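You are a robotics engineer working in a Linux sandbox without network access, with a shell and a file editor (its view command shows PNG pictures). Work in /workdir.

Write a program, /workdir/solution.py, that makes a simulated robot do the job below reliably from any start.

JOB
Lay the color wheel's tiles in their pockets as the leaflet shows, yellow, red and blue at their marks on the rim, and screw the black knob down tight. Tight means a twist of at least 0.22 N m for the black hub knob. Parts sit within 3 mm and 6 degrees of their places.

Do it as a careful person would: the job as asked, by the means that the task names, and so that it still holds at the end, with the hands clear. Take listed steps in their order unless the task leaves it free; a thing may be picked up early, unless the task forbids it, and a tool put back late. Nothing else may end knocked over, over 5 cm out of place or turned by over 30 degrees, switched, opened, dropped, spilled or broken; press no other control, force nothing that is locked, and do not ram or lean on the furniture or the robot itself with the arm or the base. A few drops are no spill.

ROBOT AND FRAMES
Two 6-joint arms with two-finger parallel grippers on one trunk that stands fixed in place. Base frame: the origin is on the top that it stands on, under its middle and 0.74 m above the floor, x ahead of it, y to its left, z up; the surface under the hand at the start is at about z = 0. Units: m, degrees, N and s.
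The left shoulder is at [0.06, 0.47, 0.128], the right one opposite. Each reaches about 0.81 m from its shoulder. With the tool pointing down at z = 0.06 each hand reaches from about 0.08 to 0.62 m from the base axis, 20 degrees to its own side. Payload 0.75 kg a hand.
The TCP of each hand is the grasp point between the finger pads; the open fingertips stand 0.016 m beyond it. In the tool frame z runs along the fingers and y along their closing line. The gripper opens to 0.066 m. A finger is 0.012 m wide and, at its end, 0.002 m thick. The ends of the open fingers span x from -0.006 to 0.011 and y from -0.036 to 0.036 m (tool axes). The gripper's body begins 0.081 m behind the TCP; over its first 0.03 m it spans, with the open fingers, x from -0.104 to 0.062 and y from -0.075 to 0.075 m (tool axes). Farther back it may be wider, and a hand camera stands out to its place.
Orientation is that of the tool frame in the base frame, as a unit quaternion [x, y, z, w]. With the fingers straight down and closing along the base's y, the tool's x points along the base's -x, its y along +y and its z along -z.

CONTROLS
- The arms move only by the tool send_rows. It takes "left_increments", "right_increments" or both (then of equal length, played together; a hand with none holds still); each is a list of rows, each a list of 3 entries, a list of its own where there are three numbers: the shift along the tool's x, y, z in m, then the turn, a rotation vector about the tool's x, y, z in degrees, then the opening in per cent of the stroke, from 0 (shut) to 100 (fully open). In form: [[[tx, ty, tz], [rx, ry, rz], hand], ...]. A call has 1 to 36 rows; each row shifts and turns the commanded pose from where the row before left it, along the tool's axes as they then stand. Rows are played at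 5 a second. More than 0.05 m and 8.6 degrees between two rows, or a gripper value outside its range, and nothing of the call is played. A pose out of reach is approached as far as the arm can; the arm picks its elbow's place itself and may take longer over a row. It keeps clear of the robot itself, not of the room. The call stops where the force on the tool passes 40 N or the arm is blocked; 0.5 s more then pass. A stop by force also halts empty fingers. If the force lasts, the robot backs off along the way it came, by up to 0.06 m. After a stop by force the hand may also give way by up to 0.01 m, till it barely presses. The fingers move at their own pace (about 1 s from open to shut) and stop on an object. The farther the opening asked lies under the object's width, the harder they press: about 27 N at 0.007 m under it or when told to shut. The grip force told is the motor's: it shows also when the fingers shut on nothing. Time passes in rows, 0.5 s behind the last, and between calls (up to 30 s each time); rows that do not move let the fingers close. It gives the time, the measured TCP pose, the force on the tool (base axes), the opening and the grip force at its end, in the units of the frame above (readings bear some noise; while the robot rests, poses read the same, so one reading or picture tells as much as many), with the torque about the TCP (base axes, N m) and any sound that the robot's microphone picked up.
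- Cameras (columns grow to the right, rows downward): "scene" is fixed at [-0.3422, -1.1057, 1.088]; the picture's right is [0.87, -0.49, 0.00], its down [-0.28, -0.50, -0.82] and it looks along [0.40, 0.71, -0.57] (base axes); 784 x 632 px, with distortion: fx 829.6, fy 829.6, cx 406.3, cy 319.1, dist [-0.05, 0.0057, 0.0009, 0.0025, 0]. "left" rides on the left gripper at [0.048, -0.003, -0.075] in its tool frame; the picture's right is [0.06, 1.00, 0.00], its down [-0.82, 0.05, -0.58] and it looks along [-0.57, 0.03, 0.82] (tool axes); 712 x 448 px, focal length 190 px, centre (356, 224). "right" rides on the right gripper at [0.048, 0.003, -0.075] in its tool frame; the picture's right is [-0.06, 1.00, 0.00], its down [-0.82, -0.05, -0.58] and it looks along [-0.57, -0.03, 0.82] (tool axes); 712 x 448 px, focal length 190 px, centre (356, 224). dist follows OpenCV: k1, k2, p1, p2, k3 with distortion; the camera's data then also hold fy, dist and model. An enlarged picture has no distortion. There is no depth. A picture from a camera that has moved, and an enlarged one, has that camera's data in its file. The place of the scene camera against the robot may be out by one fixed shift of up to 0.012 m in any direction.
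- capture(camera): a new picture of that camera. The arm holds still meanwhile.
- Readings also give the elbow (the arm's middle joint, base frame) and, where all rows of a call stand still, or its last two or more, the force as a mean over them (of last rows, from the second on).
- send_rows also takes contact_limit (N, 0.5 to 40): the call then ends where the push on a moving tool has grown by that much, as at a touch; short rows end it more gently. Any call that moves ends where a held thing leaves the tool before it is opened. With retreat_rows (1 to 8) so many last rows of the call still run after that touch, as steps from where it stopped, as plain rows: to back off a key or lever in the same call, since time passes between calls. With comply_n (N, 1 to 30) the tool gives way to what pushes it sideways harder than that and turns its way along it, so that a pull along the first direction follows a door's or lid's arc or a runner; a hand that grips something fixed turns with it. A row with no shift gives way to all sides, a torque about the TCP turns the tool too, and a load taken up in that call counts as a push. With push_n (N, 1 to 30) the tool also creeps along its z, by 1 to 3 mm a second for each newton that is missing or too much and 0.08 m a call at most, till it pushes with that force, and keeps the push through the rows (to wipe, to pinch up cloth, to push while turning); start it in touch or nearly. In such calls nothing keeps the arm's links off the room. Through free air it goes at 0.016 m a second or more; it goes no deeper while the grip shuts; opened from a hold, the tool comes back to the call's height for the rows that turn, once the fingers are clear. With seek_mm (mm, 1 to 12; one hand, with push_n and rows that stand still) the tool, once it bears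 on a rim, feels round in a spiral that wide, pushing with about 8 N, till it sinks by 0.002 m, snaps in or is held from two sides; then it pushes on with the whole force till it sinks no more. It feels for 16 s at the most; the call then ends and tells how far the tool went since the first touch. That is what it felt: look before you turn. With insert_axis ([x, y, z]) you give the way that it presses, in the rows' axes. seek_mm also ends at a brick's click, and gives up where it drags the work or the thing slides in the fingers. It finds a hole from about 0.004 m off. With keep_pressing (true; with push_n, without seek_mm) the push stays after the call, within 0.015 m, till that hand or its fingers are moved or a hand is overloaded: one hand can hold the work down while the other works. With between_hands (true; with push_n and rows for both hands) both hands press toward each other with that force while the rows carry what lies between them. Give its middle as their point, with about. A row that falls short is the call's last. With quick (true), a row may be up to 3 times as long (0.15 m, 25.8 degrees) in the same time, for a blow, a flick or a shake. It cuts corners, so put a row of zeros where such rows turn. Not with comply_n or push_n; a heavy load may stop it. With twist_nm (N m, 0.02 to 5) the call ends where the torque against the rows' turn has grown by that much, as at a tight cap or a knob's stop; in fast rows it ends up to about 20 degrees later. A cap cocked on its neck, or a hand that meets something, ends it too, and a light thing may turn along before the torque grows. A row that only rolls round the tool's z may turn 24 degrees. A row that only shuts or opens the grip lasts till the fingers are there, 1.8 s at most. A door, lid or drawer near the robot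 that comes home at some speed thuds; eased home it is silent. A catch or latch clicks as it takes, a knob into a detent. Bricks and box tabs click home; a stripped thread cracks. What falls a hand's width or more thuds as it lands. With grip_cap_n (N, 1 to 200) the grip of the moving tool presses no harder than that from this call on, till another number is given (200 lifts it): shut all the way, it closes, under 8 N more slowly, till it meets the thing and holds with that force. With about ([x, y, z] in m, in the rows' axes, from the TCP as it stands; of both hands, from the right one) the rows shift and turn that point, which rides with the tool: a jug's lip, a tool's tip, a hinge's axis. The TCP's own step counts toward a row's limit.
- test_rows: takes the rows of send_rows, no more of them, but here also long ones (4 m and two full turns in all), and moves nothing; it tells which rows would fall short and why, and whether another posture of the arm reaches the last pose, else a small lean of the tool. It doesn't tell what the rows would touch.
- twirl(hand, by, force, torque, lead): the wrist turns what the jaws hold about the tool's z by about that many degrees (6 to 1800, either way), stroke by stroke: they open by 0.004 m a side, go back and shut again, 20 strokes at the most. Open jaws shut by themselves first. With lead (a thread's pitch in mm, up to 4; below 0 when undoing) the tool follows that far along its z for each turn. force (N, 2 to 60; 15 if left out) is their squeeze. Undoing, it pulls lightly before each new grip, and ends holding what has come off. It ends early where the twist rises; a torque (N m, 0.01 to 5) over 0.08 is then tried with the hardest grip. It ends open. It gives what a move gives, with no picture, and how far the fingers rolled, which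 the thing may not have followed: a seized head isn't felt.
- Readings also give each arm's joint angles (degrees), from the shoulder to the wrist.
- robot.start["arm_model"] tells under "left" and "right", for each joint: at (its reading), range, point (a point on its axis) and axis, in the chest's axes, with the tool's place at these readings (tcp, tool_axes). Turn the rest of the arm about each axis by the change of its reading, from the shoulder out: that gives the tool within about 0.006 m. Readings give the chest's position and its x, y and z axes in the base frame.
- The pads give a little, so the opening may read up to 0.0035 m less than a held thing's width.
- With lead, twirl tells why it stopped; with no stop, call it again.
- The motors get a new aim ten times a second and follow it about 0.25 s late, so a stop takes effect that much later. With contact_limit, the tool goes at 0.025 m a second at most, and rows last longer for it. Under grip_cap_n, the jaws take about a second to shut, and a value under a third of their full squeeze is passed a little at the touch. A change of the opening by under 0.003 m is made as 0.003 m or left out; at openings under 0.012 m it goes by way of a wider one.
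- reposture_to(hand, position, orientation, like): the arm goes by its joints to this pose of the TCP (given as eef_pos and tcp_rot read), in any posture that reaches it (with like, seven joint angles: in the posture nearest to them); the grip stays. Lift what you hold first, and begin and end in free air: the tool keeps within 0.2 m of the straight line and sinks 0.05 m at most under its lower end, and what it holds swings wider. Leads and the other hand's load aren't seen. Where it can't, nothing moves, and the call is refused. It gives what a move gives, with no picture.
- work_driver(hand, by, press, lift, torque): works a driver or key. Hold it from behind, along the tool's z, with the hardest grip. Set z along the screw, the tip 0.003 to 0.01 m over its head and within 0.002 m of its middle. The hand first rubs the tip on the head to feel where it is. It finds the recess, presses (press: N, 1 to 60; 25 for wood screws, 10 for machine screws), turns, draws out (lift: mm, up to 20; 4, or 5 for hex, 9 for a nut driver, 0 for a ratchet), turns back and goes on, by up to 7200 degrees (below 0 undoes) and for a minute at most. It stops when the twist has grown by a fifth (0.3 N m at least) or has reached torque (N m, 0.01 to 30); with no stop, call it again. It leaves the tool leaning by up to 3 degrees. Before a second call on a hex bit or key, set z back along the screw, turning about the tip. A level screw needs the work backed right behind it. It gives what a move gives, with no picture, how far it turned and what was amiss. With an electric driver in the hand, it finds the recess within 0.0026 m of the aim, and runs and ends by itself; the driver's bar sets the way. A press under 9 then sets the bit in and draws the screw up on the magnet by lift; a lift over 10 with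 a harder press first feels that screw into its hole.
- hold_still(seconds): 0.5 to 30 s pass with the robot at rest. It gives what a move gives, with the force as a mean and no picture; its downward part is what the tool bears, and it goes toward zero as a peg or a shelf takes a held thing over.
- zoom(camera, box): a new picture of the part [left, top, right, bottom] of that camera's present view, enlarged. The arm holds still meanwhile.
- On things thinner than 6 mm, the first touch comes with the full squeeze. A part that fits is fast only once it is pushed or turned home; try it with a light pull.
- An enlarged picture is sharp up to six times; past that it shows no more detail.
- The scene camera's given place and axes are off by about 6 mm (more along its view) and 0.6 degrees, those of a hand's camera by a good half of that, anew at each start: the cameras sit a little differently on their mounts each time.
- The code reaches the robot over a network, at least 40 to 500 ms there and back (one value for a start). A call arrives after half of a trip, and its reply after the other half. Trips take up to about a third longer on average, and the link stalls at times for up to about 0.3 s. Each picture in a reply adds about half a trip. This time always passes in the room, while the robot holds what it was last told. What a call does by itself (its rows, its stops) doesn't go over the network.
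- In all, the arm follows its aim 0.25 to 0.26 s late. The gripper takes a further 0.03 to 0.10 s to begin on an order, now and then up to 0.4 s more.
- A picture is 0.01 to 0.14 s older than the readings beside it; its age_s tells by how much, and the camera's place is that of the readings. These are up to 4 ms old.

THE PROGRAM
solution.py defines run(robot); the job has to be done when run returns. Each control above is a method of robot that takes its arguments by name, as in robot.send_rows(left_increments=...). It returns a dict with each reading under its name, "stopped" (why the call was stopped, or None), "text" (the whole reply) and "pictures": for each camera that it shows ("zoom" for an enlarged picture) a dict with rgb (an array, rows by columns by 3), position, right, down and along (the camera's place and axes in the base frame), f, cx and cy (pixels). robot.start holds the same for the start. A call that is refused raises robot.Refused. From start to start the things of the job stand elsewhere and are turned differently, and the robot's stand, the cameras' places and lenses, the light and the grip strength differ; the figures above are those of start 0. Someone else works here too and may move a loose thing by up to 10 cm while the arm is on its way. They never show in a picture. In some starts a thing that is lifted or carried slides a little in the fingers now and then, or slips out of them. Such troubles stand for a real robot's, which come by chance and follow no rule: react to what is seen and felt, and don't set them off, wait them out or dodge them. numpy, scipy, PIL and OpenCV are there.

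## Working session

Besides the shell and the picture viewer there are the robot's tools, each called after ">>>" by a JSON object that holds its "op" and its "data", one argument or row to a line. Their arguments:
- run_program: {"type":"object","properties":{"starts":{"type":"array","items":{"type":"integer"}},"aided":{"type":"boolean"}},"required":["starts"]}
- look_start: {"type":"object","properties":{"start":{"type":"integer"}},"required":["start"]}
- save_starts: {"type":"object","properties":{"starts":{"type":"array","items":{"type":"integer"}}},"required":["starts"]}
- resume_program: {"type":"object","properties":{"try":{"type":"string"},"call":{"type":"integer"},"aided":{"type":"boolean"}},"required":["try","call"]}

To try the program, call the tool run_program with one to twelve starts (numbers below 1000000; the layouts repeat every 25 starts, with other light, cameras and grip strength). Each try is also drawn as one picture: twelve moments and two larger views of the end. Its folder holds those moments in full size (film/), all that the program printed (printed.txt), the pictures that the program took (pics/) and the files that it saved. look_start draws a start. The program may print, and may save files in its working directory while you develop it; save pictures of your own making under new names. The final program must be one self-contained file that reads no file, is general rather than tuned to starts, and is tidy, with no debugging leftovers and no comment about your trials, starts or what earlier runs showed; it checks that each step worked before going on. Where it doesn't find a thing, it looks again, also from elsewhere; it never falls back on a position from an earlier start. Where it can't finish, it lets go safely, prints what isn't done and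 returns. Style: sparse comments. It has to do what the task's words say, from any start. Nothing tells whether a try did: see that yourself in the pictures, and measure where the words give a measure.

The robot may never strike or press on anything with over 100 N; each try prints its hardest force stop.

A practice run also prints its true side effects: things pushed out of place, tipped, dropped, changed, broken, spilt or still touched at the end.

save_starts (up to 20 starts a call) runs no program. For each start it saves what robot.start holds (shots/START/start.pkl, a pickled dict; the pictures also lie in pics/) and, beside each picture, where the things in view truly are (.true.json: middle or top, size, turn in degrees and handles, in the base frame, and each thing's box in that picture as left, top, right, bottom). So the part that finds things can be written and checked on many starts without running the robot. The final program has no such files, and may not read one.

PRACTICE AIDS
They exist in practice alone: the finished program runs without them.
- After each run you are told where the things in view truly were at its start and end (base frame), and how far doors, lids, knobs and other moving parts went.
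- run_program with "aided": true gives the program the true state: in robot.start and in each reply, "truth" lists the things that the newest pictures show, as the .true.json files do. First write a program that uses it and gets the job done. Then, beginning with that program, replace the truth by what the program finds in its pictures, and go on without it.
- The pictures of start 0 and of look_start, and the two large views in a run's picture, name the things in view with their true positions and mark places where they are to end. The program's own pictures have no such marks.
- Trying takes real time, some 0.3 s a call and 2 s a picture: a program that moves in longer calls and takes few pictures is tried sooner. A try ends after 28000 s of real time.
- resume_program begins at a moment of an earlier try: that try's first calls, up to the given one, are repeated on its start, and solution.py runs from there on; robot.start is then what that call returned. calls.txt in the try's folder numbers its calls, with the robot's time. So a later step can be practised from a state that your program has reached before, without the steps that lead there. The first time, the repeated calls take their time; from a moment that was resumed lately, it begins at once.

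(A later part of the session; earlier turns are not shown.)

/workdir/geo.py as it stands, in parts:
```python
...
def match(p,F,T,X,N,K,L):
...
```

```bash
cd /workdir && sed -n 341,680p src/p4.py
```

```text
        """Checks a tile from where the hand stands, and if in doubt from the other side."""
        for again in (False, True):
            point = transform(self.board, tile.pocket[:3, 3])
            turned = yaw_of(arm.pose() @ frame(DOWN)) + np.pi
            view = self.look_at(arm, point, 0.11, turned) if again else arm.look()
            if view is not None:
                board = self.track_board(view, [(tile, self.board @ tile.pocket)])
                tile.seat = self.seat_of(tile, view, board)
                if tile.seat is not None:
                    return True
        return False

    def inspect(self):
        """Looks the board over from several sides; a tile that none shows in place is not laid."""
        doubtful = self.laid
        arm = self.nearest_arm(self.board[:3, 3])
        for turn in (-90, 90, 0, 180):
            view = doubtful and self.look_at(arm, self.board[:3, 3] + RIM_TOP * UP, 0.12, turn * DEG)
            if view:
                board = self.track_board(view)
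                doubtful = [tile for tile in doubtful if self.seat_of(tile, view, board) is None]
        for tile in doubtful:
            tile.pose, tile.seat = self.board @ tile.seat, None

    # Planning

    def plan_grasp(self, arm, part, start, end):
        """The best (cost, tool pose in the part's frame) with which the arm gets it from start to end."""
        options = sorted((cost + abs(turn) / 90 + 2 * (tilt > 12 and self.by_pots(start)), tilt, turn)
                         for tilt, cost in TILTS.items() for turn in range(-180, 180, 15))
        best = (np.inf, None)
        x, z = part.grip_point
        for cost, tilt, turn in options:
            if cost >= best[0]:
                break
            grasp = (frame(rot_z(turn * DEG) @ DOWN @ rot_y(tilt * DEG), (0, 0, z - 0.01 + abs(tilt) * 1e-4))
                     @ flat(-x, 0, -0.01))
            poses = [pose @ grasp for pose in (start, end)]
            poses += [raised(pose, CLEAR + 0.018 - pose[2, 3]) for pose in poses]
            slack = min(arm.slack(arm.joints(pose)) for pose in poses)
            if slack > 0:
                room = min(self.clearance(arm, pose) for pose in poses)
                cost += (max(0, 0.025 - room) / 0.008) ** 2 + max(0, 1.5 - slack / (6 * DEG))
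                cost += sum(other is arm and np.linalg.norm(difference(failed, grasp)[3:]) < 25 * DEG
                            for other, failed in part.failed)
                if room > 0 and cost < best[0]:
                    best = cost, grasp
        return best

    def relay_spots(self, part):
        """Free places on the table between the arms, as poses of the part, roomiest first."""
        cells = grid((0.3, 0.0), 0.32, 0.004, 0)
        free = (np.linalg.norm(cells - self.board[:3, 3], axis=2) > BOARD_RADIUS) & (cells[..., 0] > 0.06)
        free &= self.arms[0].leaflet.distance(cells.reshape(-1, 3)).reshape(free.shape) > 0
        free = np.uint8(free)
        for other in self.tiles + [self.knob]:
            if other is not part and other.pose is not None:
                corners = (transform(other.pose, other.outline) - cells[0, 0])[:, :2] / 0.004
                cv2.fillPoly(free, [np.int32(np.round(corners))], 0)
        room = cv2.distanceTransform(free, cv2.DIST_L2, 5) * 0.004
        spots = cells[::2, ::2].reshape(-1, 3)
        reach = np.max([np.linalg.norm((spots - arm.shoulder)[:, :2], axis=1) for arm in self.arms], axis=0)
        spots, reach = spots[reach < 0.6], reach[reach < 0.6]
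        rated = []
        for yaw in np.arange(24) * 15 * DEG:
            outline = spots[:, None] + part.outline[::2] @ rot_z(yaw).T
            gap = sample(room, (outline - cells[0, 0])[..., :2] / 0.004).min(1)
            rating = (np.minimum(gap, 0.025) - 0.5 * np.maximum(0, reach - 0.55)
                      - 0.3 * np.maximum(0, 0.17 - spots[:, 0]))
            rating[gap < 0.007] = -np.inf
            rated += [(rating[k], flat(*spots[k], yaw)) for k in np.argsort(-rating)[:2] if rating[k] > -1]
        return [spot for _, spot in sorted(rated, key=lambda item: -item[0])]

    def plan_move(self, part):
        """The arm and grasp for the part's next move, and the spot where it changes hands, if it must."""
        goal = self.board @ part.pocket
        plans = [(*self.plan_grasp(arm, part, part.pose, goal), arm, None) for arm in self.arms]
        if min(plan[0] for plan in plans) > 2.5:
            for arm, other in (self.arms, self.arms[::-1]):
                if self.plan_grasp(arm, part, part.pose, part.pose)[1] is None:
                    continue
                for spot in self.relay_spots(part)[:8]:
                    cost, grasp = self.plan_grasp(arm, part, part.pose, spot)
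                    plans.append((2 + cost + self.plan_grasp(other, part, spot, goal)[0], grasp, arm, spot))
        cost, grasp, arm, spot = min(plans, key=lambda plan: plan[0])
        if cost == np.inf:
            raise Trouble(f"no arm can take the {part.name} to its place")
        print(part.name, arm.side, '%.1f' % cost, 'turn %.0f tilt %.0f' % (yaw_of(grasp @ frame(DOWN)) / DEG, tilt_of(grasp) / DEG), part.pose[:3, 3] / MM, None if spot is None else spot[:2, 3] / MM, 't', arm.reply['time_s'])  #D
        return arm, grasp, spot

    # Handling

    def pick(self, arm, part, grasp):
        arm.anchor()
        lift = 0.05
        self.travel(arm, raised(part.pose @ grasp, lift), CLEAR, WIDE)
        for attempt in range(8):
            view = arm.look()
            fit = part.fit([view], part.pose, spread(5 if lift else 1.5, 0.7, 0.2, 5), 8 if lift else 6)
            print(' pick', view.n, '%.2f %d' % (fit.share, fit.tried), difference(part.pose, fit.pose) * DEVU, difference(raised(fit.pose @ grasp, lift), view.tool) * DEVU)  #D
            if fit.share < 0.7 or fit.tried < 12:
                raise Trouble(f"the {part.name} is not where it was")
            part.pose = fit.pose
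            goal = part.pose @ grasp
            miss = difference(raised(goal, lift), view.tool)
            if not lift and np.abs(miss[:3] / [1.6, 2.0, 2.0]).max() < (1 + 0.12 * attempt) * MM:
                break
            lift = 0.02 if np.abs(miss[:2]).max() > (0.007 if lift else 0.004) else 0
            arm.go(arm.joints(raised(goal, lift)), part.opening)
        else:
            raise Trouble(f"the hand did not settle on the {part.name}")
        arm.grip(0)
        print(' width', arm.width, arm.reply[arm.side + '_finger_force'], difference(view.tool, arm.pose()) * DEVU)  #D
        if not part.thickness[0] < arm.width < part.thickness[1]:
            raise Trouble(f"the {part.name} was missed")
        arm.part, arm.held = part, invert(arm.pose()) @ part.pose
        arm.held[1, 3] -= transform(arm.held, part.handle).mean(0)[1]

    def set_down(self, arm, spot=None):
        """Steers the held part into its pocket, or onto a spot on the table."""
        part = arm.part
        target = self.board @ part.pocket if spot is None else spot
        floor = CLEAR if self.by_pots(arm.pose()) or self.by_pots(target) else CARRY
        self.travel(arm, raised(target, CARRY - target[2, 3]) @ invert(arm.held), floor, step=0.03)
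        aims = pushes = all_pushes = doubts = 0
        for attempt in range(24):
            view = arm.look()
            if arm.width < part.thickness[0]:
                raise Trouble(f"the {part.name} slipped out of the fingers")
            seen = self.find_held(view, arm, attempt == 0, pushes > 0 and spot is None)
            if seen is None:
                seen, doubts = arm.held, doubts + (3 if spot is None else 0)
            if not pushes:
                held = seen
            if spot is None:
                target = self.track_board(view, [(part, view.tool @ seen)]) @ part.pocket
            felt = difference(target, view.tool @ held)
            height, miss = felt[2], (felt + difference(target, view.tool @ seen)) / 2
            entering = difference(target, arm.pose(arm.swung(arm.q, part.entry - height)) @ held)
            overhang = part.overhang(miss if pushes else entering) if spot is None else 0
            print(' set', 'S', aims, pushes, view.n, '%.2f %d' % (self.dbg2[0].share, self.dbg2[0].tried), self.dbg2[1] * DEVU, '| %.2f %d' % (self.dbg[0].share, self.dbg[0].tried) if spot is None else '', (self.dbg[1] * DEVU)[[0, 1, 2, 5]] if spot is None else '', '|', (miss if pushes else entering) * DEVU, '%.1f h %.1f' % (overhang / MM, height / MM))  #D
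            # From the bevel of the ribs, a tile slides home by itself.
            deep = min(part.home + 0.0006 * (all_pushes - 1), part.bevel) if spot is None else 0.0016 * pushes
            if pushes and miss[2] < deep and overhang < 1.5 * MM:
                return
            near = height < part.hover + 0.006
            doubts += not near
            if doubts > 5:
                raise Trouble(f"the {part.name} cannot be steered")
            if pushes < 3 and near and overhang < (1.2 if pushes else 0.9 + 0.25 * aims) * MM:
                pushes, all_pushes = pushes + 1, all_pushes + 1
                arm.go(arm.swung(arm.q, -height - 0.0015 * pushes), step=0.004, touching=True)
            elif part.overhang(miss) > 0.012:
                self.travel(arm, raised(target, CARRY - target[2, 3]) @ invert(held), CARRY, step=0.03)
                pushes = 0
            else:
                aims, pushes = 0 if pushes else aims + near, 0
                aim = arm.joints(raised(target, part.entry) @ invert(held))
                arm.go(arm.swung(aim, part.hover - part.entry))
        raise Trouble(f"the {part.name} did not go down")

    def let_go(self, arm, width):
        if arm.part is not None:
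            arm.part.pose = arm.pose() @ arm.held
        arm.part = None
        arm.grip(width)
        arm.go(arm.lifted(arm.q, CLEAR), step=0.012)

    def recover(self, arm, origin):
        """Puts down what the hand still holds, where it came from if it can, and draws back."""
        part = arm.part
        if part is not None and arm.width > part.thickness[0]:
            with suppress(Trouble):
                arm.go(arm.lifted(arm.q, CARRY))
            arm.anchor()
            for spot in ([origin] if self.on_table(origin) else []) + self.relay_spots(part):
                pose = levelled(spot) @ invert(arm.held)
                if arm.slack(arm.joints(pose)) > 0 and self.clearance(arm, pose) > 0.005:
                    with suppress(Trouble):
                        self.set_down(arm, levelled(spot))
                    break
        with suppress(Trouble):
            self.let_go(arm, max(arm.width + 0.012, 0.025))
        arm.anchor()

    def bring(self, part):
        """Brings a part to its place on the board."""
        lost = part.pose is None
        for _ in range(8):
            if lost:
                self.search(part)
            arm, grasp, spot = self.plan_move(part)
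            origin = part.pose
            try:
                self.pick(arm, part, grasp)
                self.set_down(arm, spot)
                self.let_go(arm, part.opening - 0.005)
                if spot is None and (part is self.knob or self.is_seated(part, arm)):
                    return
                lost = spot is None
            except Trouble as trouble:
                print(f"Trying again: {trouble}.")
                arm.look()  #D
                self.recover(arm, origin)
                lost = True
                part.failed.append((arm, grasp))
        raise Trouble(f"the {part.name} could not be put in its place")

    def grip_knob(self, arm):
        """Takes the knob on its stud, upright and centred, with the wrist wound back."""
        for attempt in range(6):
            view = arm.look()
            board = self.track_board(view, [(self.knob, self.knob.pose)])
            self.knob.pose = raised(self.board, self.knob_height(view, board))
            facing = np.arctan2(*(board[:3, 3] - arm.shoulder)[1::-1])
            goal = frame(rot_z(facing + STROKE) @ DOWN, transform(board, (KNOB_HOME + 0.036) * UP))
            miss = difference(goal, view.tool)
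            print(' grip | %.2f' % self.dbg[0].share, (self.dbg[1] * DEVU)[[0, 1, 5]], miss * DEVU)  #D
            if np.abs(miss[:3] / [1, 1, 2]).max() < (1.5 + 0.3 * attempt) * MM and tilt_of(view.tool) < 3 * DEG:
                break
            arm.go(arm.joints(goal), 0.042)
        arm.relax(goal)
        arm.grip(0)
        if not Knob.thickness[0] < arm.width < Knob.thickness[1]:
            raise Trouble("the knob is not on its stud")

    def knob_height(self, view, board):
        fit = max((self.knob.fit([view], raised(board, z), spread(0.8, 2.5, 1, 0), 5)
                   for z in (KNOB_HOME + 0.002, THREAD_TOP - 0.002)), key=lambda fit: fit.agreed)
        print(' knob', view.n, '%.2f %d' % (fit.share, fit.tried), difference(board, fit.pose) * DEVU)  #D
        return difference(board, fit.pose)[2] if fit.share > 0.55 else self.knob.pose[2, 3]

    def tighten(self, arm):
        """Turns on in small steps, as the board would spin under too hard a twist."""
        start = arm.q[5]
        for _ in range(30):
            if arm.q[5] > min(start + 40 * DEG, STROKE + 20 * DEG):
                break
            arm.roll(np.clip(25 * (FINAL_TWIST - arm.twist), 1.5, 4) * DEG, 5 * DEG)
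            print(' tighten %.2f %.1f %.1f' % (arm.twist, arm.q[5] / DEG, arm.command[5] / DEG), arm.width)  #D
            if arm.twist > FINAL_TWIST:
                return True
        return False

    def screw_down(self):
        arm = self.nearest_arm(self.board[:3, 3])
        facing = np.arctan2(*(self.board[:3, 3] - arm.shoulder)[1::-1])
        self.travel(arm, frame(rot_z(facing + STROKE) @ DOWN, self.board[:3, 3] + (CLEAR + 0.018) * UP), CLEAR, WIDE)
        try:
            for _ in range(16):
                self.grip_knob(arm)
                resisted = arm.roll(STROKE - arm.q[5], 5 * DEG, twist_nm=0.15)
                print(' stroke %.2f' % arm.twist, arm.reply[arm.side + '_force'], arm.width)  #D
                if resisted and self.tighten(arm):
                    break
                arm.grip(0.042)
                arm.roll(-STROKE - arm.q[5], 20 * DEG)
            else:
                raise Trouble("the knob does not draw tight")
        finally:
            self.let_go(arm, 0.042)
        view = arm.look()
        if self.knob_height(view, self.track_board(view, [(self.knob, self.knob.pose)])) > KNOB_HOME + 0.004:
            raise Trouble("the knob jammed before it was down")
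        self.tight = True

    # The job

    def prepare(self):
        left, right = self.arms
        for arm in self.arms:
            arm.anchor()
        self.park(right)
        overview = self.calibrate(left)
        for y in (0, 0.08, -0.08):
            view = self.look_at(left, self.board[:3, 3] + [0.15, y, 0], 0.3, 0.0, 15)
            leaflet = view and find_leaflet(view, self.board)
            if leaflet:
                self.expect_leaflet(leaflet)
                break
        self.note(overview)
        self.note(view)
        self.survey(left)
        self.note(self.calibrate(right))
        view = self.look_at(right, transform(right.leaflet.pose, [0, -right.leaflet.half - 0.08, 0]), 0.25, 0.0)
        if view:
            right.leaflet = shift_leaflet(view, right.leaflet, -1)
        self.survey(right)
        print('missing', [t.name for t in self.tiles + [self.knob] if t.pose is None])  #D

    def lay_tiles(self):
        for _ in range(3):
            for tile in self.tiles:
                if tile.seat is None:
                    try:
                        self.bring(tile)
                    except Trouble as trouble:
                        print(f"Going on without it: {trouble}.")
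            self.inspect()
            if len(self.laid) == len(self.tiles):
                return
        raise Trouble("not every tile is laid")

    def fasten(self):
        engaged = False
        for _ in range(3):
            if not engaged:
                self.bring(self.knob)
            try:
                return self.screw_down()
            except Trouble as trouble:
                print(f"Trying again: {trouble}.")
                engaged = self.knob.pose[2, 3] < THREAD_TOP - 0.002
        raise Trouble("the knob could not be screwed down")


def run(robot):
    job = Job(robot)
    dev_start(robot)  #D
    try:
        job.prepare()
        job.lay_tiles()
        job.fasten()
    except (Trouble, robot.Refused) as trouble:
        print(f"Stopped: {trouble}.")
    except Exception: traceback.print_exc(file=__import__('sys').stdout)  #D
    with suppress(Trouble): job.look_at(job.arms[0], job.board[:3, 3], .16)  #D
    for arm in job.arms:
        with suppress(Trouble, robot.Refused):
            job.park(arm)
    undone = [f"the {tile.name} is not laid" for tile in job.tiles if tile.seat is None]
    undone += [] if job.tight else ["the knob is not screwed down"]
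    print("Not done: " + "; ".join(undone) + "." if undone else "Done.")
    dev_save(job, robot.start)  #D
```

```bash
cd /workdir && cat st.py dv.py && grep -n -A22 "^bright red" runs/019_start139/printed.txt | cut -c1-220
```

```text
import re,sys,glob,numpy as np,collections
runs=[r for a in sys.argv[1:] for r in sorted(glob.glob(f'/workdir/runs/{a}*'))]
S=collections.defaultdict(list);seats=[];picks=[];down=[]
for r in runs:
    L=open(r+'/printed.txt').read().split('\n');print('==',r.split('/')[-1])
    cur=[]
    for i,l in enumerate(L):
        if re.match(r'Trying|Going|Stopped|Not done|Traceback|!!|tight route| board\?| fallen|missing \[.+\]|\w+Error',l) and 'torque grew' not in l: print('  ',i+1,l[:200])
        if l.startswith(' set') and l.count('|')==2:
            w=l.split();cur.append((w[1],int(w[2]),int(w[3]),float(w[-3]),float(w[-1]),float(w[5])))
        elif l.startswith(' seat'):
            w=l.split();seats.append((float(w[5]),float(w[-1]),bool(cur)))
            if cur:
                S[cur[0][0]].append((len(cur),sum(c[2]==1 for c in cur),sum(c[2]>0 for c in cur)));down.append(cur[-1][3:])
            cur=[]
        elif not l.startswith('  wide'): cur=[]
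for k,v in S.items():
    v=np.array(v);print(k,len(v),'looks %.1f max %d; descents %.2f; first ok %.2f; pushes %.2f'%(v[:,0].mean(),v[:,0].max(),v[:,1].mean(),(v[:,1]==1).mean(),v[:,2].mean()))
s=np.array(seats);np.set_printoptions(precision=2,suppress=True)
for f in (1,0):
    t=s[s[:,2]==f]
    if len(t): print('seat' if f else 'inspect',len(t),'share',np.percentile(t[:,0],[0,2,10,50]),'overhang',np.percentile(t[:,1],[50,90,98,100]))
d=np.array(down);print('down overhang',np.percentile(d[:,0],[50,90,100]),'h',np.percentile(d[:,1],[0,10,50,90,100]),'share',np.percentile(d[:,2],[0,10,50]))
import pickle,time,sys,types,collections,glob
exec(''.join(open(f'/workdir/src/{n}.py').read() for n in ('p1','p2','p3','p4','dev')))
def load(run):
    run=glob.glob(f'/workdir/runs/{run}*')[0]
    d=pickle.load(open(f'{run}/log.pkl','rb'));job=Job(types.SimpleNamespace(start=d['start']));job.board=d['board'];A={a.side:a for a in job.arms}
    for k,a in A.items(): a.__dict__.update(d['arms'][k])
    def view(n):
        e=d['views'][n];v=View.__new__(View);v.__dict__.update(arm=A[e['side']],q=e['q'],width=e['width'],rgb=cv2.imdecode(e['rgb'],1).astype(np.float32),f=e['f'],centre=e['centre'],n=n,masks={});return v
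    return d,job,view
def sheet(ims,name='a',cols=2,labels=None,scale=1):
    ims=[np.ascontiguousarray(np.uint8(i)[:,:,::-1]) for i in ims]
    h,w=ims[0].shape[:2];h=int(h*scale);w=int(w*scale)
    ims=[cv2.resize(i,(w,h),interpolation=cv2.INTER_AREA if scale<1 else cv2.INTER_CUBIC) if i.shape[:2]!=(h,w) else i for i in ims]
    for i,l in zip(ims,labels or []): cv2.putText(i,str(l),(5,20),0,0.6,(0,255,255),2)
    while len(ims)%cols: ims.append(np.zeros_like(ims[0]))
    cv2.imwrite(f'/workdir/tmp/{name}.png',np.vstack([np.hstack(ims[i:i+cols]) for i in range(0,len(ims),cols)]))
def dots(v,sets,z=2):
    im=cv2.resize(np.uint8(v.rgb),None,fx=z,fy=z,interpolation=cv2.INTER_CUBIC)
    for uv,c in sets:
        for u in (uv+.5)*z-.5: cv2.circle(im,(int(u[0]*16),int(u[1]*16)),14,c,-1,cv2.LINE_AA,4)
    return im
if __name__=='__main__':
    d,job,view=load(sys.argv[1]);ns=[int(x) for x in sys.argv[2:]]
    sheet([view(n).rgb[:380] for n in ns],labels=ns,cols=2 if len(ns)<7 else 3,scale=1 if len(ns)<7 else .7)
91:bright red tile left 0.0 turn 0 tilt 0 [329.4 550.8   0.0] None t 343.3
92- pick 73 1.00 73 [ 0.6 -0.4  0.5  0.0  0.0  0.2] [ 0.2  0.8  0.7  0.1 -0.2  0.4]
93- pick 74 1.00 53 [-0.1 -0.1 -0.0  0.0  0.1  0.1] [-0.8 -0.0  0.1 -0.1 -0.2  0.5]
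94- width 0.0105 24.4 [ 0.8  0.6  0.2 -0.2  0.0 -0.0]
95- set S 0 0 75 1.00 54 [-0.5 -0.2  0.7  0.8  0.1  0.3] | 0.76 447 [ 0.3  0.6  0.1 -0.0] | [ 0.3 -9.7  3.5 -5.7  0.5  0.2] 8.3 h 38.9
96- set S 0 0 76 1.00 54 [ 0.1  0.1 -0.5 -0.0 -0.1 -0.3] | 0.79 367 [ 0.0 -0.5  0.1  0.3] | [ 0.2  1.4  3.0  0.0 -0.2 -0.4] 1.1 h 7.9
97- set S 1 0 77 1.00 54 [ 0.0  0.1 -0.5 -0.0 -0.0 -0.3] | 0.79 371 [-0.3 -0.0  0.1 -0.0] | [-0.4  0.9  3.0  0.4  0.2  0.2] 1.1 h 9.3
98- set S 1 1 78 0.93 55 [-0.5  1.1  0.2  3.0  1.1 -0.1] | 0.72 342 [ 0.2  0.0 -0.1  0.0] | [0.3 1.2 3.1 1.9 0.7 0.2] 0.9 h 2.7
99- set S 1 2 79 0.96 54 [-0.5  1.2  0.2  3.2  1.5 -0.0] | 0.79 343 [ 0.2 -0.1 -0.1 -0.1] | [0.4 1.2 2.8 1.6 1.0 0.2] 0.9 h 2.5
100- set S 1 3 80 0.96 54 [-0.6  1.2  1.4  3.3  1.5  0.1] | 0.73 334 [-0.3 -0.2 -0.0  0.1] | [0.3 1.4 2.2 1.5 0.9 0.3] 1.1 h 1.3
101- seat bright red tile 81 0.86 70 [1.3 2.1 0.6 0.0 0.0 0.3] 2.0
102- seat bright red tile 82 0.75 73 [0.3 1.4 0.5 0.0 0.0 0.8] 1.4
103-bright yellow tile left 0.0 turn 0 tilt 0 [412.4 542.5   0.0] None t 379.1
104- pick 83 1.00 73 [-0.3  1.8  1.1  0.0  0.0 -0.1] [-1.0 -0.9  2.5  0.0  0.2 -0.3]
105- pick 84 1.00 52 [ 0.1  0.1 -0.1  0.0 -0.0  0.1] [ 0.1  1.5  0.3  0.1 -0.1  0.1]
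106- width 0.0105 25.4 [ 0.1 -1.3  1.0  0.2  0.2 -0.0]
107- set S 0 0 85 1.00 54 [-0.0 -0.1 -0.2  0.3  0.5 -0.1] | 0.82 479 [ 0.0 -0.1  0.1 -0.0] | [-6.4  2.6  3.5  1.8  5.2 -0.0] 6.9 h 37.1
108- set S 0 0 86 1.00 54 [-0.1 -0.1 -0.0 -0.2  0.2 -0.0] | 0.79 385 [-0.3 -0.0  0.1  0.0] | [-0.1  0.5  3.0 -0.1  0.1 -0.1] 0.5 h 8.2
109- set S 0 1 87 1.00 54 [-0.1  0.0 -0.1  0.1 -0.1  0.2] | 0.84 352 [ 0.3  0.1  0.3 -0.0] | [-0.6  0.1  0.7  0.1 -0.0 -0.2] 0.6 h 0.7
110- seat bright yellow tile 88 1.00 69 [-0.5  0.1  0.5  0.0 -0.0 -0.2] 0.6
111-bright green tile left 0.0 turn 0 tilt 0 [418.0 135.5   0.0] None t 403.1
112- pick 89 1.00 73 [-0.2 -0.7 -0.0  0.0  0.0 -0.3] [ 0.2  0.2  1.9  0.0 -0.1 -0.0]
113- pick 90 0.00 51 [0.0 0.0 0.0 0.0 0.0 0.0] [-0.6 -0.2  1.4 -0.1  0.2 -0.0]
--
228:bright red tile left 0.0 turn 0 tilt 0 [332.3 275.1  20.0] None t 688.2
229- pick 168 0.99 73 [ 0.3  0.6  2.2  0.0  0.0 -0.4] [-0.8 -0.1  1.8  0.0 -0.2 -0.5]
230- pick 169 0.98 53 [-0.2  0.1  1.3  0.0  0.1  0.1] [-1.0  0.3  1.1  0.0 -0.3  0.3]
231- width 0.0109 24.9 [ 1.8 -1.3  1.1 -0.0  0.5  0.3]
232- set S 0 0 170 0.98 54 [-0.7  0.2 -0.3  0.5  0.5  1.1] | 0.76 701 [0.3 0.3 0.5 0.0] | [-1.3 -9.7  3.5 -5.8  0.9  1.1] 9.2 h 38.8
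233- set S 0 0 171 0.93 54 [-0.2 -0.0  0.1  0.4  0.2  0.2] | 0.75 576 [-0.1 -0.2  0.6  0.1] | [-0.5  1.3  3.0  0.6  0.0  0.3] 1.6 h 7.6
234- set S 1 0 172 0.96 54 [-0.2  0.0  0.4  0.2 -0.0  0.2] | 0.73 599 [-0.2  0.3  0.5 -0.0] | [-0.7  0.4  3.0 -0.2 -0.2 -0.1] 0.8 h 8.9
235- set S 1 1 173 0.98 54 [-0.3  0.6  0.4  2.7  1.1  1.0] | 0.82 533 [0.1 0.0 0.4 0.0] | [-0.1  1.6  4.1  0.9  0.3  0.3] 1.6 h 4.1
236- set S 0 0 174 0.96 53 [-0.2  0.1  0.3  0.3  0.1  1.6] | 0.74 598 [-0.1 -0.1  0.5  0.0] | [-0.5  0.6  3.0  0.4  0.3  1.4] 1.4 h 9.4
237- set S 1 0 175 1.00 53 [-0.2 -0.0  0.2  0.1  0.2  1.3] | 0.83 563 [ 0.1  0.1  0.4 -0.0] | [ 1.3  0.0  3.0 -0.3 -0.1  0.0] 1.3 h 8.7
238- set S 2 0 176 0.98 53 [-0.3  0.1  0.5  0.2  0.2  1.6] | 0.83 554 [0.2 0.0 0.7 0.0] | [ 0.6  0.6  3.0  0.3 -0.2  0.1] 0.8 h 8.8
239- set S 2 1 177 0.98 53 [-0.4  0.1  0.5  0.2  1.6  1.5] | 0.81 525 [ 0.0 -0.3  0.5  0.0] | [-0.1 -0.9  0.9 -0.2  0.5  0.0] 0.8 h 1.0
240- seat bright red tile 178 0.93 72 [ 0.1 -0.7  0.4  0.0 -0.0  0.0] 0.5
241- seat dark blue tile 179 0.00 19 [0.0 0.0 0.0 0.0 0.0 0.0] 0.0
242- seat dark red tile 179 1.00 75 [-0.2 -0.4 -0.0  0.0  0.0  0.0] 0.5
243- seat dark yellow tile 179 0.99 89 [-0.5 -0.3  0.4  0.0 -0.1 -0.4] 0.7
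244- seat dark green tile 179 0.97 30 [-0.1  0.5  0.0 -0.0 -0.0  0.3] 0.6
245- seat dark purple tile 179 1.00 86 [ 0.2 -0.7 -0.2  0.0  0.1 -0.2] 0.6
246- seat dark orange tile 179 1.00 79 [-0.3 -0.1  0.0  0.0  0.0  0.1] 0.4
247- seat bright blue tile 179 0.98 44 [ 0.2  0.5  0.1  0.0 -0.0 -0.0] 0.4
248- seat bright red tile 179 1.00 69 [ 0.1 -0.5  0.2  0.0 -0.1 -0.0] 0.4
249- seat bright yellow tile 179 1.00 72 [-0.5  0.2  0.3 -0.0 -0.0 -0.2] 0.7
250- seat bright green tile 179 1.00 48 [-0.5  0.2  0.1 -0.0  0.0 -0.1] 0.6
```

```bash
cd /workdir && python st.py 019_ | cut -c1-200 | tail -80; nproc; free -g
```

```text
== 019_start105
   33  board? 0.13 264 29
   34 Trying again: the board was lost from view.
   44  board? 0.12 281 38
   45 Trying again: the board was lost from view.
   55  board? 0.08 318 46
== 019_start108
   160 Trying again: the bright green tile did not go down.
   167 Trying again: the bright green tile is not where it was.
== 019_start111
== 019_start115
   31 Trying again: the dark blue tile is not where it was.
== 019_start116
   100 Trying again: the dark orange tile is not where it was.
== 019_start117
   79 Trying again: the dark purple tile is not where it was.
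== 019_start139
   114 Trying again: the bright green tile is not where it was.
== 019_start143
   20 missing ['light orange tile']
   177 !! 613.7 left hand out of reach, approached as far as the arm can row 34 (row 34: the arm would meet the robot's body; short by 0.005 m and 0.0 degrees) [0.3, 3.8, 1.0] 0.0659
   178 Trying again: the left arm did not get there (out of reach).
S 145 looks 4.8 max 18; descents 1.20; first ok 0.85; pushes 1.46
seat 145 share [0.5  0.74 0.82 0.99] overhang [0.4  0.7  1.42 2.  ]
inspect 177 share [0.   0.   0.93 1.  ] overhang [0.5  0.8  1.59 2.  ]
down overhang [0.5 0.9 1.2] h [-1.5  0.2  0.7  1.6  3.7] share [0.7  0.83 0.97]
2
               total        used        free      shared  buff/cache   available
Mem:               3           0           2           0           1           3
Swap:              0           0           0
```

```bash
cd /workdir && cat > t8.py <<'E'
import re,glob,numpy as np
np.set_printoptions(precision=2,suppress=True,linewidth=200)
rows=[]
for r in sorted(glob.glob('runs/01[789]_*')):
    L=open(r+'/printed.txt').read().split('\n');name=None
    for i,l in enumerate(L):
        if re.match(r'(dark|bright|light) \w+ tile|knob ',l): name=l[:40]
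        if l.startswith(' seat') and L[i-1].startswith(' set') and L[i-1].count('|')==2:
            b=re.findall(r'\[([^\]]*)\]',L[i-1]);d=np.array(b[0].split(),float);m=np.array(b[2].split(),float)
            w=L[i-1].split();s=l.split()
            rows.append((r[5:],name,d,m,float(w[-1]),float(s[5]),float(s[-1]),int(w[3]),float(w[5])))
D=np.array([x[2] for x in rows]);M=np.array([x[3] for x in rows])
print(len(rows));print('seen tilt x',np.percentile(abs(D[:,3]),[50,75,90,95,99,100]),'y',np.percentile(abs(D[:,4]),[50,75,90,95,99,100]))
print('miss tilt x',np.percentile(abs(M[:,3]),[50,75,90,95,99,100]),'y',np.percentile(abs(M[:,4]),[50,75,90,95,99,100]))
for x in rows:
    if abs(x[2][3])>1.8 or x[6]>1.0 or x[5]<.7: print(x[0],x[1][:34],x[2],x[3],'h',x[4],'push',x[7],'sh',x[8],'seat',x[5],x[6])
E
python t8.py
```

```text
323
seen tilt x [0.3  0.55 0.9  1.1  1.88 3.3 ] y [0.7  1.2  1.7  2.1  3.18 4.2 ]
miss tilt x [0.2  0.4  0.7  0.89 1.46 1.8 ] y [0.4  0.8  1.3  1.7  2.71 6.  ]
017_start100 dark yellow tile left 0.5 turn -45 [-0.5 -0.3  0.9  2.  -1.4  0.7] [-0.7  0.1  1.4  1.8 -1.3  1.1] h 0.6 push 1 sh 0.86 seat 0.77 0.8
017_start104 dark red tile left 3.9 turn -135 t [-0.   0.5  0.1 -0.3  0.4  0.2] [-0.   1.1  0.   0.2  0.3  0.4] h 0.5 push 1 sh 0.9 seat 0.83 1.6
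017_start124 light yellow tile left 0.2 turn 15 [-0.3  0.   0.2  0.9  0.9  0.1] [-0.9  0.   0.1  1.1  1.   0.1] h 0.1 push 1 sh 0.97 seat 1.0 1.1
018_start109 dark red tile left 2.4 turn 0 tilt [-0.7  1.   0.4 -0.3 -0.2  0.1] [-0.5  0.5  0.6 -0.2  1.   0.4] h -0.1 push 1 sh 0.86 seat 0.99 1.1
018_start114 dark red tile left 1.2 turn 105 ti [ 0.3 -0.2  0.8  0.1  1.6  0.1] [ 0.2 -0.   0.9 -0.5  1.4  0.4] h 0.4 push 1 sh 0.82 seat 0.82 1.7
018_start118 dark red tile left 0.6 turn 30 til [-0.4 -0.1  1.2  0.1 -0.   0.1] [-0.2 -0.3  1.1 -0.  -0.1  0.2] h 0.0 push 1 sh 0.98 seat 0.78 1.1
018_start149 dark red tile left 2.7 turn -135 t [-0.1  1.1  0.3 -0.5  0.8  0.6] [-0.1  1.2  0.8 -0.7  0.7  1. ] h 1.1 push 1 sh 0.85 seat 0.87 2.3
019_start105 dark red tile left 1.2 turn 105 ti [-0.1 -0.5  0.9 -1.1  0.4  0.5] [-0.3 -0.6  1.6 -0.2  0.1  0.1] h 1.3 push 2 sh 0.79 seat 0.94 1.2
019_start105 dark yellow tile left 0.6 turn 45  [ 0.3  0.   0.8 -2.1 -3.9  0.3] [-0.2  0.   0.9 -0.9 -1.9  0.1] h 0.6 push 1 sh 0.75 seat 0.84 0.6
019_start108 dark red tile left 2.0 turn 120 ti [ 0.  -0.4  0.6 -0.9  2.5 -0.3] [ 0.3 -0.2  0.4 -0.5  1.2 -0.1] h 0.4 push 1 sh 0.83 seat 0.88 1.8
019_start115 dark yellow tile left 0.3 turn -30 [-0.9  0.   0.   1.8 -3.8  0.5] [-0.8  0.3  0.3  1.2 -1.9 -0.3] h 0.3 push 1 sh 0.76 seat 0.91 1.4
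019_start115 bright blue tile left 0.3 turn -30 [ 0.  -0.5  0.9  0.6  0.1  1. ] [ 0.1 -0.7  2.5  0.1 -0.2  0.4] h 1.9 push 3 sh 0.98 seat 0.5 1.6
019_start116 dark orange tile left 0.3 turn -30 [-0.2 -0.1  1.4  0.7 -0.2 -0.3] [-0.2 -0.4  0.8  0.8 -0.5  0.3] h 0.2 push 1 sh 1.0 seat 0.88 1.1
019_start116 light orange tile left 0.0 turn 0  [ 0.2 -0.4  0.3  0.2  0.7 -1.6] [-0.7  0.   2.   0.   0.2  0.3] h 1.8 push 1 sh 1.0 seat 1.0 1.2
019_start139 dark red tile left 1.2 turn 105 ti [-0.1 -0.4  1.1 -1.9  1.8  1.8] [-0.  -0.7  0.9 -1.   1.   0.9] h 0.5 push 1 sh 0.79 seat 0.87 1.1
019_start139 bright red tile left 0.0 turn 0 ti [-0.6  1.2  1.4  3.3  1.5  0.1] [0.3 1.4 2.2 1.5 0.9 0.3] h 1.3 push 3 sh 0.96 seat 0.86 2.0
019_start143 light orange tile left 1.7 turn -4 [ 0.  -0.2 -0.   0.8  0.  -0.3] [-0.8 -0.   0.8  0.2 -0.1  0.3] h 0.7 push 1 sh 1.0 seat 1.0 1.1
```

```bash
cd /workdir && cat > t9.py <<'E'
import re,glob,sys,numpy as np
np.set_printoptions(precision=2,suppress=True,linewidth=200)
rows=[]
for r in sorted(sum([glob.glob(f'runs/{a}*') for a in sys.argv[1:]],[])):
    L=open(r+'/printed.txt').read().split('\n');name=None
    for i,l in enumerate(L):
        if re.match(r'(dark|bright|light) \w+ tile|knob (left|right)',l): name=l[:44]
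        if l.startswith(' width'):
            j=i+1
            while L[j].startswith('  wide'): j+=1
            if L[j].startswith(' set'):
                b=re.findall(r'\[([^\]]*)\]',L[j]);d=np.array(b[0].split(),float);rows.append((r[5:],name,d,L[j].split()[5],j-i-1))
D=np.array([x[2] for x in rows]);print(len(D));print(np.percentile(abs(D),[50,90,99,100],axis=0))
for x in rows:
    if abs(x[2][:3]).max()>2.2 or abs(x[2][3:]).max()>3.5 or x[4]: print(*x)
E
python t9.py 017 018 019; cat src/x3.py | head -40; tail -5 runs/019_start139/calls.txt | cut -c1-200; ls runs/019_start139
```

```text
426
[[ 0.3   0.1   0.3   0.2   0.6   0.2 ]
 [ 0.9   0.5   1.2   0.7   1.3   1.1 ]
 [ 1.68  1.27  2.08  1.5   1.8   7.47]
 [ 2.2   2.9   4.2   6.4   2.7  14.6 ]]
017_start100 knob left 0.2 turn 15 tilt 0 [106.6 291.0    [ 0.5  0.2 -0.3  0.5 -0.1 -0. ] 0.78 1
017_start104 bright yellow tile left 0.0 turn 0 tilt 0 [4 [-0.1  0.  -0.1 -0.1 -0.1 -4.8] 1.00 0
017_start104 light blue tile left 0.0 turn 0 tilt 0 [154. [-0.2  0.2  1.1  0.1  0.6  0.4] 0.89 1
017_start104 light red tile left 1.4 turn 0 tilt 12 [ 171 [-1.2 -0.1 -0.1 -0.2 -0.7  0. ] 0.90 1
017_start104 light orange tile left 0.0 turn 0 tilt 0 [23 [-0.4  0.3  1.2  0.1  0.6 -0. ] 0.89 1
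017_start104 knob left 0.0 turn 0 tilt 0 [159.9 179.1   0 [ 0.3  0.1 -0.4  0.1 -0.2  0. ] 0.80 1
017_start112 bright blue tile left 1.3 turn 105 tilt 0 [5 [ 0.   0.7 -2.   0.1 -1.1 -0. ] 0.84 1
017_start112 light blue tile left 1.4 turn 0 tilt 12 [270 [-0.5  0.5  1.1  0.5  1.1 -9.7] 0.92 0
017_start112 light red tile left 0.0 turn 0 tilt 0 [229.5 [ 0.7 -0.1 -0.7 -0.1 -0.4  0. ] 0.87 1
017_start112 light yellow tile left 0.0 turn 0 tilt 0 [28 [-0.6 -0.1  1.5  0.1  0.6  1. ] 0.87 1
017_start112 knob left 0.0 turn 0 tilt 0 [183.9 -44.0   0 [ 0.2  0.3 -0.5  0.3 -0.2  0. ] 0.74 1
017_start124 dark purple tile right 5.1 turn -60 tilt 24  [ 0.4 -0.1  0.1 -0.   0.   1.2] 0.08 1
017_start124 bright yellow tile left 0.7 turn 60 tilt 0 [ [-0.8 -1.  -0.6  0.4 -0.1 -6.5] 0.95 0
017_start124 bright green tile left 1.5 turn -105 tilt 0  [0.5 2.9 4.2 6.4 2.7 2.3] 1.00 1
017_start124 light red tile right 2.0 turn 0 tilt 0 [ 202 [ 1.4  0.2 -1.3 -0.1 -0.4 -0.4] 0.88 1
018_start101 bright yellow tile left 0.0 turn 0 tilt 0 [3 [ 0.1 -0.  -0.   0.3  0.3 -7.1] 1.00 0
018_start102 light orange tile left 1.0 turn 0 tilt 0 [29 [0.1 0.  0.3 0.  0.1 0.6] 0.85 1
018_start109 light purple tile left 0.3 turn 0 tilt 0 [12 [-0.8  0.   1.3 -0.1  0.6  0.3] 0.84 1
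018_start109 light orange tile left 0.0 turn 0 tilt 0 [25 [-2.2  0.  -0.4 -0.  -0.3  0.7] 0.77 1
018_start109 knob left 0.0 turn 0 tilt 0 [137.2 185.8   0 [ 0.4 -0.1 -0.2  0.3 -0.1  0. ] 0.76 1
018_start118 bright orange tile left 2.7 turn -30 tilt 24 [-0.4  0.1 -0.2 -0.5  0.8 -0.2] 0.84 1
018_start118 knob left 0.0 turn 0 tilt 0 [ 87.3 152.3   0 [ 0.2 -0.3  0.1 -0.7 -0.1 -0. ] 0.76 1
018_start149 dark red tile left 2.7 turn -135 tilt 12 [62 [ 0.5  0.3 -0.2 -0.2 -0.2 -0.5] 0.85 1
018_start149 bright orange tile left 0.0 turn 0 tilt 0 [2 [-0.3  0.1 -1.   0.7  1.1 -5.5] 1.00 0
018_start149 light yellow tile left 0.1 turn 0 tilt 0 [22 [-0.8 -0.2 -0.8 -0.2  0.  14.6] 0.86 0
018_start149 knob left 0.0 turn 0 tilt 0 [179.6  18.8   0 [ 0.1  0.2 -0.4  0.1 -0.1 -0. ] 0.83 1
019_start105 dark yellow tile right 2.6 turn 0 tilt 0 [ 4 [ 0.5  0.2 -0.4 -0.1 -0.3  3.9] 1.00 0
019_start105 dark green tile left 0.0 turn 0 tilt 0 [441. [ -0.    0.3   0.    1.5   0.6 -10.2] 1.00 0
019_start105 dark purple tile left 0.0 turn 0 tilt 0 [189 [-0.2 -0.2 -0.2  0.1  0.3 -4.4] 1.00 0
019_start105 bright green tile left 0.0 turn 0 tilt 0 [26 [-1.   0.   2.4  0.3  1.3 -0.2] 0.93 0
019_start105 light red tile left 0.0 turn 0 tilt 0 [299.3 [ -0.8   0.4   0.5   0.3   0.4 -12.5] 0.94 0
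019_start105 light purple tile left 0.0 turn 0 tilt 0 [16 [-0.8  0.2  1.   0.   0.6 -1. ] 0.84 1
019_start105 knob left 0.2 turn 15 tilt 0 [108.5  48.4    [-0.1 -0.  -0.3  0.5 -0.  -0. ] 0.76 1
019_start108 bright orange tile left 0.0 turn 0 tilt 0 [2 [-0.3 -0.4  1.5  0.9  0.5  0.2] 0.82 1
019_start108 light red tile left 0.0 turn 0 tilt 0 [219.4 [-0.8  0.3  1.   0.3  0.8  0.2] 0.78 1
019_start108 light green tile left 0.0 turn 0 tilt 0 [133 [ 0.3  1.2 -0.8 -0.5 -0.6  1.2] 0.82 1
019_start108 knob left 0.0 turn 0 tilt 0 [180.7  29.8   0 [ 0.1  0.3 -0.4  0.4 -0.3  0. ] 0.81 1
019_start111 knob left 0.0 turn 0 tilt 0 [156.8 -61.0   0 [ 0.8  0.1 -0.4 -0.1 -0.1  0. ] 0.75 1
019_start115 dark red tile left 1.3 turn 30 tilt 0 [628.2 [ 1.1  0.6 -1.6  0.8 -1.   7.6] 1.00 0
019_start115 bright blue tile left 0.3 turn -30 tilt 0 [4 [ 0.3  0.2 -0.6 -0.5  0.  -5.1] 0.98 0
019_start115 bright yellow tile left 0.0 turn 0 tilt 0 [4 [ 0.1  0.   0.   0.6 -0.5 -6.5] 1.00 0
019_start115 bright orange tile right 3.8 turn -45 tilt 1 [-1.6  1.3 -3.1 -0.3  0.3  0.3] 0.95 0
019_start115 knob left 0.0 turn 0 tilt 0 [111.9  85.8   0 [ 0.6 -0.1 -0.6 -0.5 -0.1 -0. ] 0.76 1
019_start117 knob left 0.0 turn 0 tilt 0 [173.5 133.7   0 [ 0.8 -0.1  0.6 -0.5  0.3  0. ] 0.78 1
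019_start143 knob left 0.0 turn 0 tilt 0 [ 88.6 151.3   0 [-0.2 -0.  -0.3 -0.3 -0.1  0. ] 0.83 1
def run(robot):
    job = Job(robot); L, R = job.arms; k = job.knob
    try:
        for a in job.arms: a.anchor()
        job.park(R)
        views = job.calibrate(L)
        view = job.look_at(L, job.board[:3, 3] + [0.15, 0, 0], 0.3, 0.0, 15)
        job.leaflet = find_leaflet(view, job.board) or job.leaflet
        for v in (views[0], view): job.note_knob(v)
        if k.pose is None:
            job.note_knob(job.look_at(L, np.array([.15, .2, 0]), .25, 0.0))
        job.note_knob(job.look_at(L, k.pose[:3, 3], .14))
        arm = L
        cost, g = job.plan_grasp(arm, k, k.pose, k.pose)
        print('grasp', cost, yaw_of(g @ frame(DOWN)) / DEG, tilt_of(g) / DEG)
        held = job.pick(arm, k, g)
        print('held', held[:3, 3] / MM)
        facing = np.arctan2(*(job.board[:3, 3] - arm.shoulder)[1::-1])
        yaw = facing - yaw_of(g @ frame(DOWN)) + 150 * DEG
        target = flat(*job.board[:2, 3], STUD_TOP, yaw)
        goal = raised(target, 0.015) @ invert(held)
        job.travel(arm, goal, floor=goal[2, 3], step=0.03)
        level = .006
        for i in range(8):
            view = arm.look()
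            fit = k.fit([view], view.tool @ held, spread(2, 1, 1, 3))
            dh = difference(held, invert(view.tool) @ fit.pose)
            held = invert(view.tool) @ fit.pose
            b = job.track_board(view, [(k, fit.pose)])
            target = flat(*transform(b, STUD_TOP * UP), yaw)
            miss = difference(target, fit.pose)
            print(' set', view.n, '%.2f %d' % (fit.share, fit.tried), dh * DEVU, '| %.2f' % job.dbg[0].share, miss * DEVU, arm.reply['left_force'])
            if level < 0: break
            if i and np.hypot(*miss[:2]) < (0.7 + .1 * i) * MM: level = -.013
            arm.go(raised(target, level) @ invert(held), step=.003, touching=level < 0)
        def status(tag):
            view = arm.look(); b0 = job.board
            b = job.track_board(view, [(k, raised(job.board, .034))])
            fit = max((k.fit([view], raised(b, z), spread(.5, 5, .5, 3)) for z in (.029, .034, .039)), key=lambda f: f.agreed)
            print(tag, view.n, 'q5 %.1f cmd %.1f' % (view.q[5] / DEG, arm.command[5] / DEG), 'db', (difference(b0, b) * DEVU)[[0, 1, 5]], '%.2f' % fit.share, (difference(b, fit.pose) * DEVU)[:3], 'tool', (invert(b) @ view.tool)[:3, 3] / MM, arm.width, arm.reply['left_force'], arm.reply['left_ft_torque'], arm.reply['stopped'])
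520 956.7 s capture
521 959.0 s send_rows
522 959.2 s capture
523 961.8 s send_rows
524 963.5 s send_rows
calls.txt
film
film.png
log.pkl
pics
printed.txt
solution.py
```

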